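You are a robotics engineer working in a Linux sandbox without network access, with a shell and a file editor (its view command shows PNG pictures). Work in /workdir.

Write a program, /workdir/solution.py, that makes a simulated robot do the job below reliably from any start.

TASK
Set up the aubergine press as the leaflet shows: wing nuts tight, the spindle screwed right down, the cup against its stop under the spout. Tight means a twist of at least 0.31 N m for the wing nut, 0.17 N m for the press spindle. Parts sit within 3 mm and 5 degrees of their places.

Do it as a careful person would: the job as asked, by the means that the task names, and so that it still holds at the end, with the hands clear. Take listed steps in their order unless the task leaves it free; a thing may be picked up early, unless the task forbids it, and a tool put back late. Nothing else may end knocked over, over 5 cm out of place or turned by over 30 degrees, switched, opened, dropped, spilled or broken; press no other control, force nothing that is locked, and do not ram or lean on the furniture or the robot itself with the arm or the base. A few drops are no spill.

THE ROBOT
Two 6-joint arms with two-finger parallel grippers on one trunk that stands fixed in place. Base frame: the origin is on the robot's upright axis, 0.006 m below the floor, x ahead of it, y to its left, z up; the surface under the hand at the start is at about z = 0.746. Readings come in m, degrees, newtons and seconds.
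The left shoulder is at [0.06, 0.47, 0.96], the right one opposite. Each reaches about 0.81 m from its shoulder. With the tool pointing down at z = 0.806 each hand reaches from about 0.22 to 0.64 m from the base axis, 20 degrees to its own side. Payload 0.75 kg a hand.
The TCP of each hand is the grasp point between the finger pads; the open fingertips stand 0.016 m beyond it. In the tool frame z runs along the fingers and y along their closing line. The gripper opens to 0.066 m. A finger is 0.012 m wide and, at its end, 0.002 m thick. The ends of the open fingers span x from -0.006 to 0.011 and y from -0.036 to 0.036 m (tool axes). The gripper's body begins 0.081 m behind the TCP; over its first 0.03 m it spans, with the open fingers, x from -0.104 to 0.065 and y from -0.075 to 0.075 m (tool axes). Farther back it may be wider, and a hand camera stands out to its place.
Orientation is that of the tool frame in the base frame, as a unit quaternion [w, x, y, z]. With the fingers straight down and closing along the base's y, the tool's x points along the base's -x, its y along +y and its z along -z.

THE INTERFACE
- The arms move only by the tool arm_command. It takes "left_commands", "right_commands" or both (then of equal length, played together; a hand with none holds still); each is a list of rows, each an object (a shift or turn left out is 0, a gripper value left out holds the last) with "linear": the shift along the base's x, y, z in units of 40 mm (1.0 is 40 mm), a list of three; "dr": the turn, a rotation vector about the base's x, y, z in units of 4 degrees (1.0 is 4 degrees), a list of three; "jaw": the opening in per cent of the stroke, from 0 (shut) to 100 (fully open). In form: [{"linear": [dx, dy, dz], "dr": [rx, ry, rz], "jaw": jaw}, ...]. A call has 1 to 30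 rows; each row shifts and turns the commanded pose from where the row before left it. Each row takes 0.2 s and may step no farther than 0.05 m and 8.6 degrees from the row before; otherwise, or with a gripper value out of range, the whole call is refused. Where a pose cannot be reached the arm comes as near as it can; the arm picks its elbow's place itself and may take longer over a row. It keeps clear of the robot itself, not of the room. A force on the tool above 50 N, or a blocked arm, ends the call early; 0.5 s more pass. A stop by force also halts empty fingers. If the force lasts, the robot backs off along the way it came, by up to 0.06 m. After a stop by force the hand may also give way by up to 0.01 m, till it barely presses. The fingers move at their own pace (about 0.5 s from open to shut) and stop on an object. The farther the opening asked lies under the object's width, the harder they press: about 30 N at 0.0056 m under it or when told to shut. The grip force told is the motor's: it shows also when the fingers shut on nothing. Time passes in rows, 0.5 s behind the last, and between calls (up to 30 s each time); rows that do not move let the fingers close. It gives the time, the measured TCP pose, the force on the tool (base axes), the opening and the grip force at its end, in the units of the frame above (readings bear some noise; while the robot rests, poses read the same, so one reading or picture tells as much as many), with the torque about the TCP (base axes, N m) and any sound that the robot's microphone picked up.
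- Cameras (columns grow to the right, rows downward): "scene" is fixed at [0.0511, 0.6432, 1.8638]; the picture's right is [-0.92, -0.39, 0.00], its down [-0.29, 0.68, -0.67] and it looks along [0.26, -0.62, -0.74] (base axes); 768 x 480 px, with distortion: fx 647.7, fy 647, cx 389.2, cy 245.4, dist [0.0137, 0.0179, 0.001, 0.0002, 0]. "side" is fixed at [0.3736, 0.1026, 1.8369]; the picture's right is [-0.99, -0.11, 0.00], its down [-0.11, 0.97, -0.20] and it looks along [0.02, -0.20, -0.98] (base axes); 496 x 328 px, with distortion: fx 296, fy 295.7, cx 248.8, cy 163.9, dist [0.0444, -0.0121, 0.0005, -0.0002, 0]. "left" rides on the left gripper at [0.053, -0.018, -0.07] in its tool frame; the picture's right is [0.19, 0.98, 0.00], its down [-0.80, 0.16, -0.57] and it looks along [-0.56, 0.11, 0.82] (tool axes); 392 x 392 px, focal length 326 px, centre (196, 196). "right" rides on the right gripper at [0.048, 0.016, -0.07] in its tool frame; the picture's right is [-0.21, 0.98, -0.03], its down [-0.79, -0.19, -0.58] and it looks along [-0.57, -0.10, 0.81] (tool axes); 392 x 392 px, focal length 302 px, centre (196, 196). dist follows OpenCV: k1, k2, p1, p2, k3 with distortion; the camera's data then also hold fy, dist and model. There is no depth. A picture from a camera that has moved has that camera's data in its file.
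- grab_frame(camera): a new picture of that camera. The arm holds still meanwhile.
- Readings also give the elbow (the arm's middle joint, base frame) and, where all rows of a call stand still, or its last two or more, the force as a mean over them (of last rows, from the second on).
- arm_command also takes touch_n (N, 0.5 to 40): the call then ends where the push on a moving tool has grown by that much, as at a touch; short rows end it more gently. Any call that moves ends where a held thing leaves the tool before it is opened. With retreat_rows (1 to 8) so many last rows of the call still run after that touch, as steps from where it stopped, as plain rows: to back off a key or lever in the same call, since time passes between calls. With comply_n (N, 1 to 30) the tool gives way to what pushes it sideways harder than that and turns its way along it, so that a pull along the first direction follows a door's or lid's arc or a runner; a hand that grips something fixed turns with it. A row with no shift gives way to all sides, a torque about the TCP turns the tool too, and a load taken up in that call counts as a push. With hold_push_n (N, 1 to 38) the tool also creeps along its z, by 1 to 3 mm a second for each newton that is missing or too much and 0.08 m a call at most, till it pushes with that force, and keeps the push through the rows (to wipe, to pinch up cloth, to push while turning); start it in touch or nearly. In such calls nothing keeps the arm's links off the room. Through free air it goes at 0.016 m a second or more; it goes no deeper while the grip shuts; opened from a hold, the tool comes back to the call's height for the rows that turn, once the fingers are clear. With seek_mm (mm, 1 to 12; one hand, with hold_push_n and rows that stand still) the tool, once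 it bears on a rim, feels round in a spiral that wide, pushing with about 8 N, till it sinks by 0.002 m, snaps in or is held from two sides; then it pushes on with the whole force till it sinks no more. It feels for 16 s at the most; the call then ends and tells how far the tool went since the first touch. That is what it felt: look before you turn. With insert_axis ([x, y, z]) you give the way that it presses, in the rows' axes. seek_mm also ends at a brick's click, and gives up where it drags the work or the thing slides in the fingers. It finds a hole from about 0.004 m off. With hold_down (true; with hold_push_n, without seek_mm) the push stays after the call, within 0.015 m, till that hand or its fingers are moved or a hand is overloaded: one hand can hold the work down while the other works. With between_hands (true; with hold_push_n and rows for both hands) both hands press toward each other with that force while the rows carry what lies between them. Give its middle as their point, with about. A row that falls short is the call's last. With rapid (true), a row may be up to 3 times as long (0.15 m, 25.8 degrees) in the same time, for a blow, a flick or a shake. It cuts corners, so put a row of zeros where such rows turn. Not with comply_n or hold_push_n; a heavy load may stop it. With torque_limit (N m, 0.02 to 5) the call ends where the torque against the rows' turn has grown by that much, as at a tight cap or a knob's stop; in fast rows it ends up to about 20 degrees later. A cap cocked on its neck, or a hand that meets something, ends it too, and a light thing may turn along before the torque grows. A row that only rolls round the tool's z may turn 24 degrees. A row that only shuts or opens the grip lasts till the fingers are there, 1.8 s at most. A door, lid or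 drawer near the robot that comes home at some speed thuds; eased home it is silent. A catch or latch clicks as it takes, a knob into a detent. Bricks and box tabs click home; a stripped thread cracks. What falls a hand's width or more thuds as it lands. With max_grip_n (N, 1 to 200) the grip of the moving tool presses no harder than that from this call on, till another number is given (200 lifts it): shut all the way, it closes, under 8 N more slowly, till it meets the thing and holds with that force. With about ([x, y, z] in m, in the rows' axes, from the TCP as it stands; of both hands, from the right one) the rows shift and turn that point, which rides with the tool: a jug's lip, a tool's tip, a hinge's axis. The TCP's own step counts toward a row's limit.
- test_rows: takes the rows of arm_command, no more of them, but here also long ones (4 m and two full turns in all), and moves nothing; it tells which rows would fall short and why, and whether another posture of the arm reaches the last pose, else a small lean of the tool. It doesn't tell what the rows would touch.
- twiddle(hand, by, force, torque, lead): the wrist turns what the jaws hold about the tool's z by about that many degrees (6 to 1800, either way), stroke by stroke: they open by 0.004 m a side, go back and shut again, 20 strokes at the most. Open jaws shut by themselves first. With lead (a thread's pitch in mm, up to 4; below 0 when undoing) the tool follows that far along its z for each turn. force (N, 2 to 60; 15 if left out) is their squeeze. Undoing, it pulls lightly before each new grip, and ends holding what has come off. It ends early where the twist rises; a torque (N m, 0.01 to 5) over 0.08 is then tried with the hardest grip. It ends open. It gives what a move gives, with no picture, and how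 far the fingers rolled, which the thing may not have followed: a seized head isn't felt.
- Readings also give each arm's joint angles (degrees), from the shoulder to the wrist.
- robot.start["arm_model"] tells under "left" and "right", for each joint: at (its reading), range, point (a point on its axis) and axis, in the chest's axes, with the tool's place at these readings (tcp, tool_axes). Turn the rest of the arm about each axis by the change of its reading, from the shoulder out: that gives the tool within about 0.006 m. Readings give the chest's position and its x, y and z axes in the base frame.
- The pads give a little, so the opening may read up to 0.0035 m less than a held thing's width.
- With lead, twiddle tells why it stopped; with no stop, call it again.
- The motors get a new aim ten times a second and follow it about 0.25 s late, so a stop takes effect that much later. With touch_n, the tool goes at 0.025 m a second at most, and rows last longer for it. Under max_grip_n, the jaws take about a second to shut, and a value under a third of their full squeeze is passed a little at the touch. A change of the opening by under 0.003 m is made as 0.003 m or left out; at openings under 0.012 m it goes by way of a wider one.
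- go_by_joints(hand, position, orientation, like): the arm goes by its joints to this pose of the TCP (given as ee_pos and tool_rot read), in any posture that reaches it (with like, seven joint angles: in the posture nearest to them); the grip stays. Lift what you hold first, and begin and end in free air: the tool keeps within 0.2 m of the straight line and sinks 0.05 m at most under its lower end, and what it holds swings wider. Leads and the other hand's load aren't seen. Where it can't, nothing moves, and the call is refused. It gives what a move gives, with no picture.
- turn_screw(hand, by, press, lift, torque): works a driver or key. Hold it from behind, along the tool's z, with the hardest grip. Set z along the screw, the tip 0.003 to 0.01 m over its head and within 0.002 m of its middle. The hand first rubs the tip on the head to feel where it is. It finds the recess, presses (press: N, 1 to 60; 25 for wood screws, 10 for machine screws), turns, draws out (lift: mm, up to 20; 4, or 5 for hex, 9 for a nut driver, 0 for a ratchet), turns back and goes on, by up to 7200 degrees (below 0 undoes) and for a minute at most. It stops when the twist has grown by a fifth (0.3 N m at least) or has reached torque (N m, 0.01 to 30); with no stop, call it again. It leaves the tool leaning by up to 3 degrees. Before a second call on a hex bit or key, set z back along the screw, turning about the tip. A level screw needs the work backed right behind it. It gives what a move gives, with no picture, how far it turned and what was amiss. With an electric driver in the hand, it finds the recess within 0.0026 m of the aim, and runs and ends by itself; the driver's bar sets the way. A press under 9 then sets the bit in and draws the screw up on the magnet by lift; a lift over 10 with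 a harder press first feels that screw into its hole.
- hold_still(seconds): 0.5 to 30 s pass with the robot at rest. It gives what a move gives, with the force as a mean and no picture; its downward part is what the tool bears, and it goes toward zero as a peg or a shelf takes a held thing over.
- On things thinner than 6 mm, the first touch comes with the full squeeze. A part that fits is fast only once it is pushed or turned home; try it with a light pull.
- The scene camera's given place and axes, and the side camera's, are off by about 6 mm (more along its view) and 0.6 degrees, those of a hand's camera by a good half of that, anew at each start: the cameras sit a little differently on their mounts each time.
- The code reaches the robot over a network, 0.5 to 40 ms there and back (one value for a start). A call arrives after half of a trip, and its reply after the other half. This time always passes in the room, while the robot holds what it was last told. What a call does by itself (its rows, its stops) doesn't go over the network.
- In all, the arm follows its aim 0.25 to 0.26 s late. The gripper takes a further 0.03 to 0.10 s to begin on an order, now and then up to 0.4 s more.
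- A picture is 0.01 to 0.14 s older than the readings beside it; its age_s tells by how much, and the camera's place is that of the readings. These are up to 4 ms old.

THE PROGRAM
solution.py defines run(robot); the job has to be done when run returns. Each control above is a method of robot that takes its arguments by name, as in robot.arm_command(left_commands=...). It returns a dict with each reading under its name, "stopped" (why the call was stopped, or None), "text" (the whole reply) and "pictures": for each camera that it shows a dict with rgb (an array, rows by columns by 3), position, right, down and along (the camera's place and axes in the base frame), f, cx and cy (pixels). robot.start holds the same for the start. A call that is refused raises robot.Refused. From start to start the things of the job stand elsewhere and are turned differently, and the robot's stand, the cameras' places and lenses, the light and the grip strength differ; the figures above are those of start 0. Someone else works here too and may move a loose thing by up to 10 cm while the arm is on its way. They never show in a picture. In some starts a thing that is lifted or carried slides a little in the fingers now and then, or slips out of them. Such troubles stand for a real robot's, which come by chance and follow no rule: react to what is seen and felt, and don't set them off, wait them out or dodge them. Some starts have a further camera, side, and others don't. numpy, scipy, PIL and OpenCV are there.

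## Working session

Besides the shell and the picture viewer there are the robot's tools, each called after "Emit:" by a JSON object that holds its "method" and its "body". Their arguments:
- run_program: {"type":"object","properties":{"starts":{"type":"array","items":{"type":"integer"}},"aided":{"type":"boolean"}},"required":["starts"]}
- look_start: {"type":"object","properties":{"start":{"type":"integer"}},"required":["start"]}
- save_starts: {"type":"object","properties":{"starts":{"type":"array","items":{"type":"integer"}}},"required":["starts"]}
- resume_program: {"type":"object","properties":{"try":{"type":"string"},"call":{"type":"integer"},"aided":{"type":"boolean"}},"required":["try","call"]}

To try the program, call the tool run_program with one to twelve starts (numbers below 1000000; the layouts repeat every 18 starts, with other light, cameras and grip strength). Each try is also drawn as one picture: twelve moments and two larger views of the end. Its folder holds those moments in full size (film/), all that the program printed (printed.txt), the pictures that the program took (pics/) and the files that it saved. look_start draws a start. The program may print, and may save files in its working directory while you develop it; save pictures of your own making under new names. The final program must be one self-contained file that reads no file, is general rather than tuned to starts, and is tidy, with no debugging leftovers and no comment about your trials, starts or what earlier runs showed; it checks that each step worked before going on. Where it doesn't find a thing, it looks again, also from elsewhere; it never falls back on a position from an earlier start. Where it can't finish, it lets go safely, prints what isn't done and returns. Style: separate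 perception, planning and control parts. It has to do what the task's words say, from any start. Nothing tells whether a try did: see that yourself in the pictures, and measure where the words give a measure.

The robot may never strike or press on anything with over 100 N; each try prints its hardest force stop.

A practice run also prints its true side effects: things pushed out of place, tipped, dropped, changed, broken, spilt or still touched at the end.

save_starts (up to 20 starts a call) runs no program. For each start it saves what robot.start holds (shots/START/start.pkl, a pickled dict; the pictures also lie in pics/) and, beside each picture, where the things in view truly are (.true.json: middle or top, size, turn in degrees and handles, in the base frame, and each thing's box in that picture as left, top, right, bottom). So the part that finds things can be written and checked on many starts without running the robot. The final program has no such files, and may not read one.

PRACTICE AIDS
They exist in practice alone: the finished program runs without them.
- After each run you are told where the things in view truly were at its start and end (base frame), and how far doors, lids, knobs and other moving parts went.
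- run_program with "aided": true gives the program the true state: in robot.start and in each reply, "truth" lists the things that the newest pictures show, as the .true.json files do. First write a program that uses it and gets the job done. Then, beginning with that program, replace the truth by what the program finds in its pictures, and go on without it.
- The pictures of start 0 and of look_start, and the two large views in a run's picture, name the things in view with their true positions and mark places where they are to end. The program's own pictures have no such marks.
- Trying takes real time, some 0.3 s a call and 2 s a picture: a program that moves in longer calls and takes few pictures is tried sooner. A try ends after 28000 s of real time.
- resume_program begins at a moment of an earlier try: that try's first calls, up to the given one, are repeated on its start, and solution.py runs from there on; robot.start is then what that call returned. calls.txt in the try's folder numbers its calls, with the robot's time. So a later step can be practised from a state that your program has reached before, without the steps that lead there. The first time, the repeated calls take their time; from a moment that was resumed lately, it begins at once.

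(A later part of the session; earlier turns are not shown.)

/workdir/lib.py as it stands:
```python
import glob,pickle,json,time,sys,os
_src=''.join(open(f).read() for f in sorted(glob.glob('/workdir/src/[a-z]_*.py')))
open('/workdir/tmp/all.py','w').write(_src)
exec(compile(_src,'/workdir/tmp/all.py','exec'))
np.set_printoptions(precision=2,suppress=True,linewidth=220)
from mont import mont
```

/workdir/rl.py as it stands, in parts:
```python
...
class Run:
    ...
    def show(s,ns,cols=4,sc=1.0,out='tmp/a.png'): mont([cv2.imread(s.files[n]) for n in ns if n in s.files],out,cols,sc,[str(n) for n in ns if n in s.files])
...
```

```bash
cd /workdir && cut -c1-200 runs/009_start1/printed.txt; ls runs/009_start1/pics | tail -20 | tr '\n' ' '; tail -3 runs/009_start1/calls.txt; python3 -c "
from rl import *
R=Run('009_start1'); R.show(sorted(R.files),4)"
```

```text
[396] range -60 51
[396] start  F [-20.7, 16.6, 7.0] T [-0.2, -0.16, 0.02] open 16.0 aim-q [ 0.33  2.31  0.25 -0.08 -0.24  0.18]
[397] relaxed [0.549, 0.109, 0.943] yaw 156.0 tilt 0 z [0.932, 0.954]  F [16.6, -13.8, 8.4] T [0.24, 0.28, -0.01] open 16.0 aim-q [-0.05 -0.01  0.04  0.16 -0.09 -0.23]
[398] turned -20 [0.549, 0.109, 0.943] yaw 136.0 tilt 0 z [0.932, 0.954]  F [-9.1, 5.1, 1.9] T [0.14, -0.1, 0.06] open 16.0 aim-q [-0.19  0.92  0.41  0.27 -0.62 -0.15]
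[399] turned -40 [0.549, 0.109, 0.943] yaw 117.0 tilt 0 z [0.932, 0.954]  F [-20.1, 11.3, -3.3] T [0.08, -0.33, 0.11] open 16.0 aim-q [-0.22  1.21 -0.13  0.32  0.04 -0.22]
[400] turned -60 [0.549, 0.109, 0.943] yaw 97.0 tilt 0 z [0.932, 0.954]  F [-26.3, 13.6, -4.4] T [-0.03, -0.46, 0.11] open 16.0 aim-q [-0.21  0.51  1.21  0.18 -0.76 -0.09]
[401] opened [0.549, 0.109, 0.943] yaw 97.0 tilt 0 z [0.932, 0.954]  F [5.6, -3.6, 5.7] T [0.06, 0.3, -0.13] open 66.1 aim-q [-0.19  0.32  1.46  0.43 -0.73 -0.31]
[403] back [0.549, 0.109, 0.943] yaw 97.0 tilt 0 z [0.932, 0.954]  F [-19.0, 18.3, -5.5] T [-0.25, -0.18, -0.08] open 66.1 aim-q [ 0.15  1.03 -0.23 -0.22  0.04  0.04]
[404] closed [0.549, 0.109, 0.943] yaw 97.0 tilt 0 z [0.932, 0.954]  F [-11.7, 10.1, -0.2] T [0.14, 0.13, 0.11] open 41.8 aim-q [ 0.17  0.84  0.17 -0.23 -0.32  0.12]
[407] turned [0.549, 0.109, 0.943] yaw 7.0 tilt 0 z [0.932, 0.953]  F [-24.3, 11.8, -7.0] T [-0.22, -0.45, 0.13] open 41.8 aim-q [-0.26  0.49  0.81  0.09 -0.35 -0.19]
[408] opened [0.549, 0.109, 0.943] yaw 7.0 tilt 0 z [0.932, 0.953]  F [1.9, -2.4, 1.8] T [-0.01, 0.18, -0.03] open 65.7 aim-q [-0.14  0.73 -0.42  0.21  0.1   0.17]
[410] back [0.549, 0.109, 0.943] yaw 7.0 tilt 0 z [0.932, 0.953]  F [-19.4, 16.9, -4.1] T [-0.21, -0.11, -0.06] open 65.7 aim-q [ 0.19  1.54 -1.17 -0.19  0.77  0.33]
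[411] closed [0.549, 0.109, 0.943] yaw 6.0 tilt 0 z [0.932, 0.953]  F [-10.5, 8.8, 0.4] T [0.29, 0.1, 0.05] open 16.0 aim-q [ 0.11  1.45 -0.99 -0.08  0.59  0.26]
[414] turned [0.549, 0.109, 0.942] yaw -82.0 tilt 0 z [0.932, 0.953]  F [-23.1, 12.1, -2.1] T [-0.23, -0.3, 0.14] open 16.0 aim-q [-0.32  1.42 -0.93  0.38  0.78 -0.14]
[415] opened [0.549, 0.109, 0.942] yaw -82.0 tilt 0 z [0.932, 0.953]  F [-25.9, 14.5, -6.2] T [-0.05, -0.31, 0.11] open 66.1 aim-q [-0.05  1.04 -0.1   0.15 -0.27 -0.13]
[417] back [0.549, 0.109, 0.942] yaw -82.0 tilt 0 z [0.932, 0.953]  F [-19.5, 17.1, -5.0] T [-0.29, -0.13, -0.1] open 66.1 aim-q [ 0.2   1.45 -0.89 -0.19  0.43  0.36]
[418] closed [0.549, 0.109, 0.942] yaw -82.0 tilt 0 z [0.932, 0.953]  F [-19.6, 17.6, 0.1] T [-0.3, -0.13, -0.13] open 41.8 aim-q [ 0.13  1.3  -0.62 -0.15  0.25  0.09]
[421] turned [0.549, 0.109, 0.942] yaw -172.0 tilt 0 z [0.931, 0.953]  F [-23.1, 10.6, -2.0] T [-0.16, -0.42, 0.19] open 41.8 aim-q [-0.29  1.19 -0.37  0.32  0.35 -0.43]
[422] opened [0.549, 0.109, 0.942] yaw -172.0 tilt 0 z [0.931, 0.953]  F [-21.4, 10.5, -6.6] T [-0.06, -0.32, 0.11] open 65.7 aim-q [ 0.06  1.26 -1.29  0.07  0.32  0.46]
[429] back [0.549, 0.109, 0.942] yaw -172.0 tilt 0 z [0.931, 0.953]  F [6.2, -5.2, 0.7] T [0.1, 0.1, 0.05] open 65.7 aim-q [0. 0. 0. 0. 0. 0.]
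[430] closed [0.549, 0.109, 0.942] yaw -172.0 tilt 0 z [0.931, 0.953]  F [6.0, -5.2, 0.3] T [0.11, 0.09, 0.01] open 16.0 aim-q [-0.02 -0.04  0.07  0.   -0.03 -0.01]
[433] turned [0.549, 0.109, 0.942] yaw 100.0 tilt 0 z [0.931, 0.953]  F [-21.9, 9.6, -2.0] T [-0.25, -0.28, 0.13] open 15.6 aim-q [-0.35  1.52 -1.03  0.36  0.9  -0.16]
[434] opened [0.549, 0.109, 0.942] yaw 100.0 tilt 0 z [0.931, 0.953]  F [10.5, -5.3, 5.8] T [0.24, 0.21, -0.06] open 66.1 aim-q [ 0.08  0.81 -0.21  0.32 -0.17 -0.01]
[438] back [0.549, 0.109, 0.942] yaw 100.0 tilt 0 z [0.931, 0.953]  F [24.4, -19.3, 2.7] T [0.11, 0.26, 0.06] open 66.1 aim-q [ 0.19 -1.19 -0.11 -0.05  0.01 -0.03]
[439] closed [0.549, 0.109, 0.942] yaw 100.0 tilt 0 z [0.931, 0.953]  F [13.3, -11.4, -0.1] T [0.19, 0.04, 0.05] open 41.8 aim-q [ 0.14 -1.22 -0.03 -0.04 -0.05 -0.07]
[442] turned [0.549, 0.109, 0.941] yaw 10.0 tilt 0 z [0.931, 0.952]  F [-22.4, 10.9, -1.6] T [-0.38, -0.18, 0.18] open 41.8 aim-q [-0.19  1.18 -0.45  0.02  0.41 -0.07]
[443] opened [0.549, 0.109, 0.941] yaw 10.0 tilt 0 z [0.931, 0.952]  F [8.1, -4.5, 4.4] T [0.06, 0.31, -0.06] open 65.7 aim-q [ 0.05  1.33 -0.93  0.23  0.26  0.13]
[449] back [0.549, 0.109, 0.941] yaw 10.0 tilt 0 z [0.931, 0.952]  F [14.4, -9.7, 2.8] T [0.04, -0.03, -0.03] open 65.7 aim-q [0.24 0.   0.   0.   0.   0.35]
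[450] closed [0.549, 0.109, 0.941] yaw 9.0 tilt 0 z [0.931, 0.952]  F [11.9, -11.4, 3.3] T [0.1, 0.29, 0.03] open 15.6 aim-q [ 0.17 -0.03  0.1  -0.07 -0.01  0.29]
[453] turned [0.549, 0.109, 0.941] yaw -79.0 tilt 0 z [0.93, 0.952]  F [-23.4, 10.9, -1.8] T [-0.08, -0.61, 0.19] open 15.6 aim-q [-0.34  0.35  1.22  0.39 -0.64 -0.34]
[454] opened [0.549, 0.109, 0.941] yaw -79.0 tilt 0 z [0.93, 0.952]  F [9.4, -5.7, 6.2] T [0.24, 0.2, -0.04] open 66.1 aim-q [-0.11  0.42  0.6   0.25 -0.69 -0.03]
[455] [{'name': 'press basket', 'centre': [0.553, 0.023, 0.856], 'size': [0.091, 0.091, 0.076], 'yaw': -156.0, 'tilt': 0, 'foot_top_z': [0.818, 0.894]}, {'name': 'wooden plunger', 'centre': [0.554, 0.
[455] real time 759 s, cpu 1 s
452_left.json 452_left.png 459_left.json 459_left.png 467_left.json 467_left.png 479_left.json 479_left.png 488_left.json 488_left.png 500_left.json 500_left.png 504_right.json 504_right.png 453 900.2 s arm_command
454 901.4 s arm_command
455 901.4 s grab_frame
```

View /workdir/tmp/a.png

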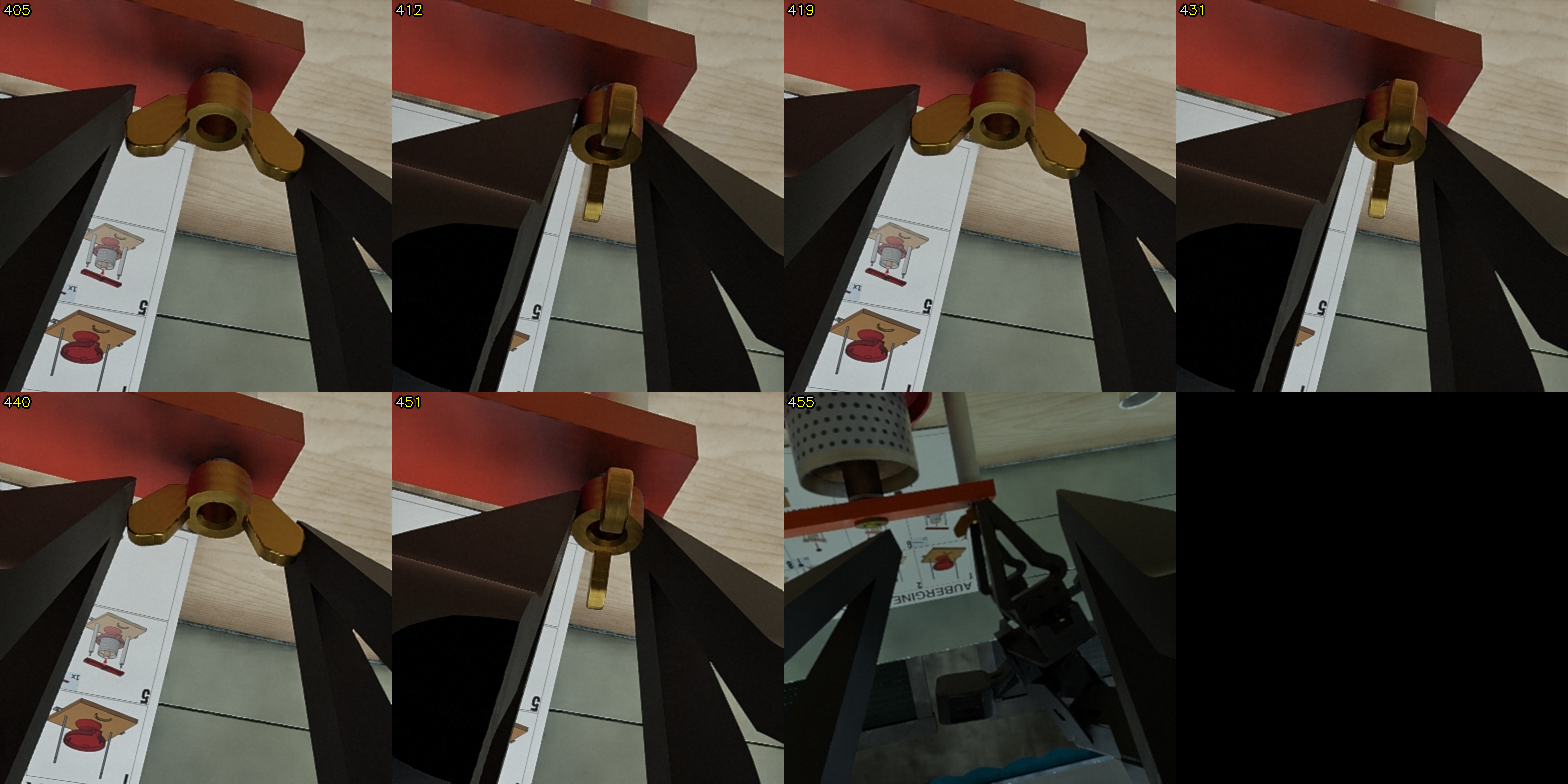

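```bash
cd /workdir && ls && wc -l src/*.py && cat src/a_geom.py src/b_shapes.py
```

```text
build.py
dev
exp
lib.py
mont.py
pics
plot.py
rl.py
runs
shots
solution.py
src
start0
tmp
  181 src/a_geom.py
  191 src/b_shapes.py
  279 src/c_calib.py
  231 src/d_vision.py
   71 src/e_scene.py
  265 src/f_plan.py
  161 src/g_control.py
  178 src/h_job.py
   47 src/i_steps.py
   93 src/kin.py
 1697 total
"""Sets up the aubergine press with two soft six-joint arms.

Parts of this file: geometry, shapes, perception, planning, control, and the job itself.
Lengths are in metres and angles in radians unless a name says otherwise.
"""
import itertools
import math
from collections import namedtuple

import cv2
import numpy as np
from scipy import ndimage, sparse
from scipy.optimize import least_squares
from scipy.sparse.csgraph import connected_components
from scipy.spatial import ConvexHull
from scipy.spatial.transform import Rotation

DEG = math.pi / 180
MM = 1e-3
UP = np.array([0.0, 0.0, 1.0])
SIDE = {"left": 1.0, "right": -1.0}
OTHER = {"left": "right", "right": "left"}


class Trouble(Exception):
    """A step did not work out."""


# ======================================================================================
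# Geometry and kinematics
# ======================================================================================

UPPER_ARM, FOREARM, HAND_LENGTH = 0.3059, 0.3000, 0.1997
ELBOW_CRANK = 11.2 * DEG
JOINT_LOW = np.array([-175.0, -104.0, 2.0, -175.0, -105.0, -175.0]) * DEG
JOINT_HIGH = np.array([175.0, 70.0, 178.0, 175.0, 126.0, 175.0]) * DEG


def norm(v):
    return np.linalg.norm(v, axis=-1)


def unit(v):
    v = np.asarray(v, float)
    return v / np.maximum(np.linalg.norm(v, axis=-1, keepdims=True), 1e-12)


def level(v):
    return np.asarray(v, float) * [1.0, 1.0, 0.0]


def bearing(v):
    return math.atan2(v[1], v[0])


def along(heading):
    return np.array([math.cos(heading), math.sin(heading), 0.0])


def wrap(angle, period=2 * math.pi):
    return (angle + period / 2) % period - period / 2


def rot(vector):
    return cv2.Rodrigues(np.asarray(vector, float))[0]


def rotvec(matrix):
    return Rotation.from_matrix(matrix).as_rotvec()


def rot_z(a):
    c, s = math.cos(a), math.sin(a)
    return np.array([[c, -s, 0.0], [s, c, 0.0], [0.0, 0.0, 1.0]])


def rot_y(a):
    c, s = math.cos(a), math.sin(a)
    return np.array([[c, 0.0, s], [0.0, 1.0, 0.0], [-s, 0.0, c]])


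def skew(v):
    s = np.zeros(v.shape + (3,))
    s[..., 0, 1], s[..., 0, 2], s[..., 1, 2] = -v[..., 2], v[..., 1], -v[..., 0]
    return s - np.swapaxes(s, -1, -2)


class Pose:
    """A rigid frame: origin p, axes in the columns of r."""

    def __init__(self, p=(0.0, 0.0, 0.0), r=None):
        self.p = np.array(p, float)
        self.r = np.eye(3) if r is None else r

    def __matmul__(self, other):
        if isinstance(other, Pose):
            return Pose(self.p + self.r @ other.p, self.r @ other.r)
        return np.asarray(other, float) @ self.r.T + self.p

    def inverse(self):
        return Pose(-self.r.T @ self.p, self.r.T)

    def local(self, points):
        return (points - self.p) @ self.r

    def shifted(self, by):
        return Pose(self.p + by, self.r)

    def turned(self, vector, about=None):
        r = rot(vector)
        return Pose(self.p if about is None else about + r @ (self.p - about), r @ self.r)

    def minus(self, other):
        """The shift and the turn that lead from the other frame to this one."""
        return np.concatenate([self.p - other.p, rotvec(self.r @ other.r.T)])

    @property
    def yaw(self):
        return bearing(self.r[:, 0])

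    @property
    def tilt(self):
        return math.acos(max(-1.0, min(1.0, self.r[2, 2])))


def tool_axes(heading, lean, roll=0.0):
    """Fingers leaning from straight down toward the heading; without roll they close level."""
    return rot_z(heading) @ rot_y(math.pi - lean) @ rot_z(roll)


def shoulder(hand):
    return np.array([0.06, 0.47 * SIDE[hand], 0.96])


def skeleton(hand, q):
    """Elbow, wrist and tool pose of the nominal arm."""
    m = -SIDE[hand]
    waist = rot_z(m * q[0])
    elbow = shoulder(hand) + UPPER_ARM * (waist @ rot_y(q[1] + ELBOW_CRANK))[:, 2]
    forearm = waist @ rot_y(q[1] + q[2])
    wrist = elbow + FOREARM * forearm[:, 2]
    r = forearm @ rot_z(m * q[3]) @ rot_y(q[4]) @ rot_z(m * q[5])
    return elbow, wrist, Pose(wrist + HAND_LENGTH * r[:, 2], r)


def forward(hand, q):
    return skeleton(hand, q)[2]


def inverse(hand, tool):
    """Joints of the nominal arm, elbow up; beyond its reach the arm comes out stretched."""
    m = -SIDE[hand]
    w = tool.p - HAND_LENGTH * tool.r[:, 2] - shoulder(hand)
    d = math.sqrt(w @ w)
    c = max(-1.0, min(1.0, (d * d - UPPER_ARM ** 2 - FOREARM ** 2) / (2 * UPPER_ARM * FOREARM)))
    bend = math.acos(c)
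    q1 = math.acos(w[2] / d) - math.atan2(FOREARM * math.sin(bend), UPPER_ARM + FOREARM * c) - ELBOW_CRANK
    q2 = bend + ELBOW_CRANK
    e = (rot_z(bearing(w)) @ rot_y(q1 + q2)).T @ tool.r
    return np.array([m * bearing(w), q1, q2, m * math.atan2(e[1, 2], e[0, 2]),
                     math.acos(max(-1.0, min(1.0, e[2, 2]))), m * math.atan2(e[2, 1], -e[2, 0])])


def jacobian(hand, q, point=(0.0, 0.0, 0.0)):
    """How a point of the tool frame shifts, and the tool turns, with each joint."""
    elbow, wrist, tool = skeleton(hand, q)
    m = -SIDE[hand]
    across = rot_z(m * q[0])[:, 1]
    axes = np.array([m * UP, across, across, m * unit(wrist - elbow), tool.r @ rot_z(-m * q[5])[:, 1], m * tool.r[:, 2]])
    hinges = np.array([shoulder(hand), shoulder(hand), elbow, wrist, wrist, wrist])
    return np.hstack([np.cross(axes, tool @ point - hinges), axes]).T


def straight(start, goal, count):
    way = goal.minus(start)
    return [start.turned(t * way[3:]).shifted(t * way[:3]) for t in np.linspace(0, 1, count)]


def read_pose(reply, hand):
    w, x, y, z = reply[hand + "_tool_rot"]
    return Pose(reply[hand + "_ee_pos"], Rotation.from_quat([x, y, z, w]).as_matrix())


# ======================================================================================
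# Shapes (in millimetres, at scale 1; the scale is measured at each start)
# ======================================================================================

def spaced(length):
    """Fractions at which an edge of this length is sampled."""
    count = int(min(max(1.5 * abs(length) ** 0.6, 2), 60))
    return (np.arange(count) + 0.5) / count


class Tube:
    """An upright cylinder. It may have a bore, have six lobes, or be a sector (middle, half width in degrees)."""

    def __init__(self, radius, low, high, bore=0.0, at=(0.0, 0.0), sector=(0, 180), lobes=0.0):
        self.radius, self.low, self.high, self.bore, self.lobes = radius, low, high, bore, lobes
        self.at = np.array([*at, 0.0])
        self.middle, self.half = np.radians(sector)
        points, tangents = [], []
        for r, z in itertools.product((radius, bore) if bore else (radius,), (low, high)):
            a = self.middle + self.half * (2 * spaced(2 * self.half * r) - 1)
            outward = np.column_stack([np.cos(a), np.sin(a), 0 * a])
            points.append(self.at + (r + lobes * np.cos(6 * a))[:, None] * outward + z * UP)
            tangents.append(unit(r * np.cross(UP, outward) - 6 * lobes * np.sin(6 * a)[:, None] * outward))
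        self.points, self.tangents = np.vstack(points), np.vstack(tangents)
        self.heights = np.outer(low + (high - low) * spaced(high - low), UP)

    def outline(self, eye):
        e = eye - self.at
        graze = math.acos(min(1.0, self.radius / max(math.hypot(e[0], e[1]), 1e-6)))
        flanks = [self.at + self.radius * along(a) + self.heights for a in (bearing(e) - graze, bearing(e) + graze)
                  if abs(wrap(a - self.middle)) <= self.half and not self.lobes]
        return (np.vstack([self.points] + flanks),
                np.vstack([self.tangents, np.tile(UP, (len(flanks) * len(self.heights), 1))]))

    def hides(self, eye, points):
        p, d = points - self.at, eye - points
        a, b = d[:, 0] ** 2 + d[:, 1] ** 2 + 1e-9, p[:, 0] * d[:, 0] + p[:, 1] * d[:, 1]
        nearest = p[:, 0] ** 2 + p[:, 1] ** 2 - b * b / a
        planes = (np.array([[self.low + SKIN], [self.high - SKIN]]) - p[:, 2]) / (d[:, 2] + 1e-9)
        chord = np.sqrt(np.maximum((self.radius - SKIN) ** 2 - nearest, 0) / a)
        enter = np.maximum(np.maximum(planes.min(0), -b / a - chord), 0)
        leave = np.minimum(np.minimum(planes.max(0), -b / a + chord), 1)
        hidden = enter < leave
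        if self.bore:
            walls = [self.distance(points + t[:, None] * d) < -SKIN / 2 for t in (enter, leave)]
            hidden &= walls[0] | walls[1]
        return hidden

    def distance(self, points):
        p = points - self.at
        r = np.hypot(p[..., 0], p[..., 1])
        aside = np.maximum(r - self.radius, self.bore - r) if self.bore else r - self.radius - self.lobes
        if self.half < 3:
            aside = np.maximum(aside, r * (abs(wrap(np.arctan2(p[..., 1], p[..., 0]) - self.middle)) - self.half))
        beyond = np.maximum(self.low - p[..., 2], p[..., 2] - self.high)
        return np.where((aside > 0) & (beyond > 0), np.hypot(aside, beyond), np.maximum(aside, beyond))


class Hull:
    """The convex body that some corners span."""

    def __init__(self, corners):
        corners = np.array(corners, float)
        hull = ConvexHull(corners)
        self.planes = np.unique(hull.equations.round(5), axis=0)
        points, tangents, faces = [], [], []
        for i, neighbours in enumerate(hull.neighbors):
            for j in neighbours:
                if i < j and hull.equations[i, :3] @ hull.equations[j, :3] < 0.999:
                    a, b = corners[np.intersect1d(hull.simplices[i], hull.simplices[j])]
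                    for share in spaced(norm(b - a)):
                        points.append(a + share * (b - a))
                        tangents.append(unit(b - a))
                        faces.append(hull.equations[[i, j]])
        self.points, self.tangents, self.faces = np.array(points), np.array(tangents), np.array(faces)
        self.sharp = (self.faces[:, 0, :3] * self.faces[:, 1, :3]).sum(1) < 0.6

    def outline(self, eye):
        facing = self.faces @ [*eye, 1.0] > 0
        drawn = self.sharp | (facing[:, 0] != facing[:, 1])
        return self.points[drawn], self.tangents[drawn]

    def hides(self, eye, points):
        gap = points @ self.planes[:, :3].T + self.planes[:, 3] + SKIN
        rate = (eye - points) @ self.planes[:, :3].T + 1e-9
        enter = np.where(rate < 0, -gap / rate, 0).max(1, initial=0)
        return enter < np.where(rate > 0, -gap / rate, 1).min(1, initial=1)

    def distance(self, points):
        return (points @ self.planes[:, :3].T + self.planes[:, 3]).max(-1)


def box(xs, ys, zs):
    return Hull(list(itertools.product(xs, ys, zs)))


def cone(*rings):
    return Hull([1.004 * radius * along(a * DEG) + z * UP for radius, z in rings for a in range(0, 360, 12)])


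class Thing:
    """A body made of tubes and hulls, at a pose and a scale."""

    def __init__(self, kind, pose, scale=1.0, solids=None):
        self.kind, self.pose, self.scale = kind, pose, scale
        self.solids = SHAPES[kind] if solids is None else solids

    def at(self, pose, scale=None):
        return Thing(self.kind, pose, scale or self.scale, self.solids)

    def point(self, x, y, z):
        return self.pose @ (np.array([x, y, z]) * self.scale * MM)

    def own(self, points):
        return self.pose.local(points) / (self.scale * MM)

    def outline(self, eye):
        """Points and tangents of the edges that an eye at this place sees."""
        e = self.own(eye)
        points, tangents = map(np.vstack, zip(*(s.outline(e) for s in self.solids)))
        for solid in self.solids:
            seen = ~solid.hides(e, points)
            points, tangents = points[seen], tangents[seen]
        return self.pose @ (points * self.scale * MM), tangents @ self.pose.r.T

    def hides(self, eye, points):
        e, p = self.own(eye), self.own(points)
        return np.any([s.hides(e, p) for s in self.solids], axis=0)

    def distance(self, points):
        p = self.own(points)
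        return np.min([s.distance(p) for s in self.solids], axis=0) * self.scale * MM

    def bounds_distance(self, points):
        """A quick figure that the distance is not under."""
        corners, p = np.vstack([s.points for s in self.solids]), self.own(points)
        return (np.maximum(corners.min(0) - p, p - corners.max(0)).max(-1) - 2) * self.scale * MM

    def surface(self):
        """Points on the thing's edges and on its upright faces."""
        layers = [s.points for s in self.solids]
        layers += [level(s.points[::3]) + h for s in self.solids if isinstance(s, Tube) for h in s.heights[1::3]]
        return self.pose @ (np.vstack(layers) * self.scale * MM)


def press_shape():
    solids = [box((-141.4, 80.4), (-116.1, 116.1), (0, PLATE_TOP)), cone((45, PLATE_TOP), (43, 22), (26, 27)),
              Tube(25.8, 22, 68), cone((68.6, 67.5), (72.6, 86)), Tube(69.6, 85, 86),
              box((-92.9, -69), (-10.4, 10.4), (67.4, 70.5)),
              Tube(31.2, PLATE_TOP, 21.3, 26.7, at=(CUP_PLACE, 0), sector=(0, 90))]
    for s in (-1, 1):
        solids += [Tube(3.7, PLATE_TOP, ROD_TOP, at=(0, s * ROD_OFFSET)),
                   box((-92.9, -70), (s * 10.4, s * 13.0), (67.4, 81.7))]
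    return solids


def wing(side):
    profile = ((6.5, 3), (12, 3), (23, 14.5), (21.8, 20), (19, 22.4), (15.5, 22.4), (12.5, 20.5), (6.5, 11))
    return Hull([(side * x, y, z) for x, z in profile for y in (-2.2, 2.2)])


def finger_shape(side, sections):
    return Hull([(x, side * y, z) for z, xs, ys in sections for x in xs for y in ys])


SKIN = 0.15
JAW_STROKE = 0.066
PLATE_TOP, DISH_FLOOR, ROD_TOP, ROD_OFFSET, CUP_PLACE = 15.0, 71.3, 195.4, 91.3, -105.3
TUBE_LENGTH, BAR_TOP, BOSS_TOP = 158.0, 14.1, 18.2
SHAPES = {
    "press": press_shape(),
    "basket": [Tube(48.3, 0, 81, 46.4), Tube(44, 0, 56.4)],
    "plunger": [Tube(43.7, 0, 13), Tube(15.1, 13, 45.7)],
    "tube": [Tube(10.05, 0, TUBE_LENGTH, 5.9)],
    "crossbar": [box((-109.3, 109.3), (-17.1, 17.1), (0, BAR_TOP)), Tube(14.3, BAR_TOP, BOSS_TOP, 7.6)]
    + [Tube(5.9, BAR_TOP - 1, BAR_TOP, at=(s * ROD_OFFSET, 0)) for s in (-1, 1)],
    "nut": [Tube(9, 0, 11, 5.2), wing(-1), wing(1)],
    "spindle": [Tube(5.8, 0, 70.5), Tube(11.7, 70.5, 78.3), Tube(24.4, 78.3, 94.8, lobes=2.1)],
    "cup": [cone((24.3, 0), (28.6, 40.7)), Tube(25.1, 39.7, 40.7)],
    "block": [box((-101, 101), (-30.4, 30.4), (0, 32.5))],
    "leaflet": [Hull([(x, y, z) for x, z in ((-97, 0), (97, 0), (50, 268)) for y in (-212, 212)])],
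    "gripper": [box((-19, 21), (-76, 76), (-106, -77)), box((-32, 28), (-28, 28), (-215, -106)),
                box((-107, -32), (-23, 23), (-146, -89))],
    "link": [Tube(33, -25, 325)],
    "trunk": [box((-300, 183), (-620, 620), (0, 838))] + [Tube(85, 835, 1000, at=(60, s * 470)) for s in (-1, 1)],
}
FINGER_SECTIONS = ((16, (-2, 8.5), (0, 1.5)), (-35, (-13, 19), (3.5, 22)), (-55, (-24, 31), (5.5, 26)),
                   (-80, (-17, 24), (6, 26)))
FINGERS = {s: [finger_shape(s, FINGER_SECTIONS[:2]), finger_shape(s, FINGER_SECTIONS[1:])] for s in (-1, 1)}
```

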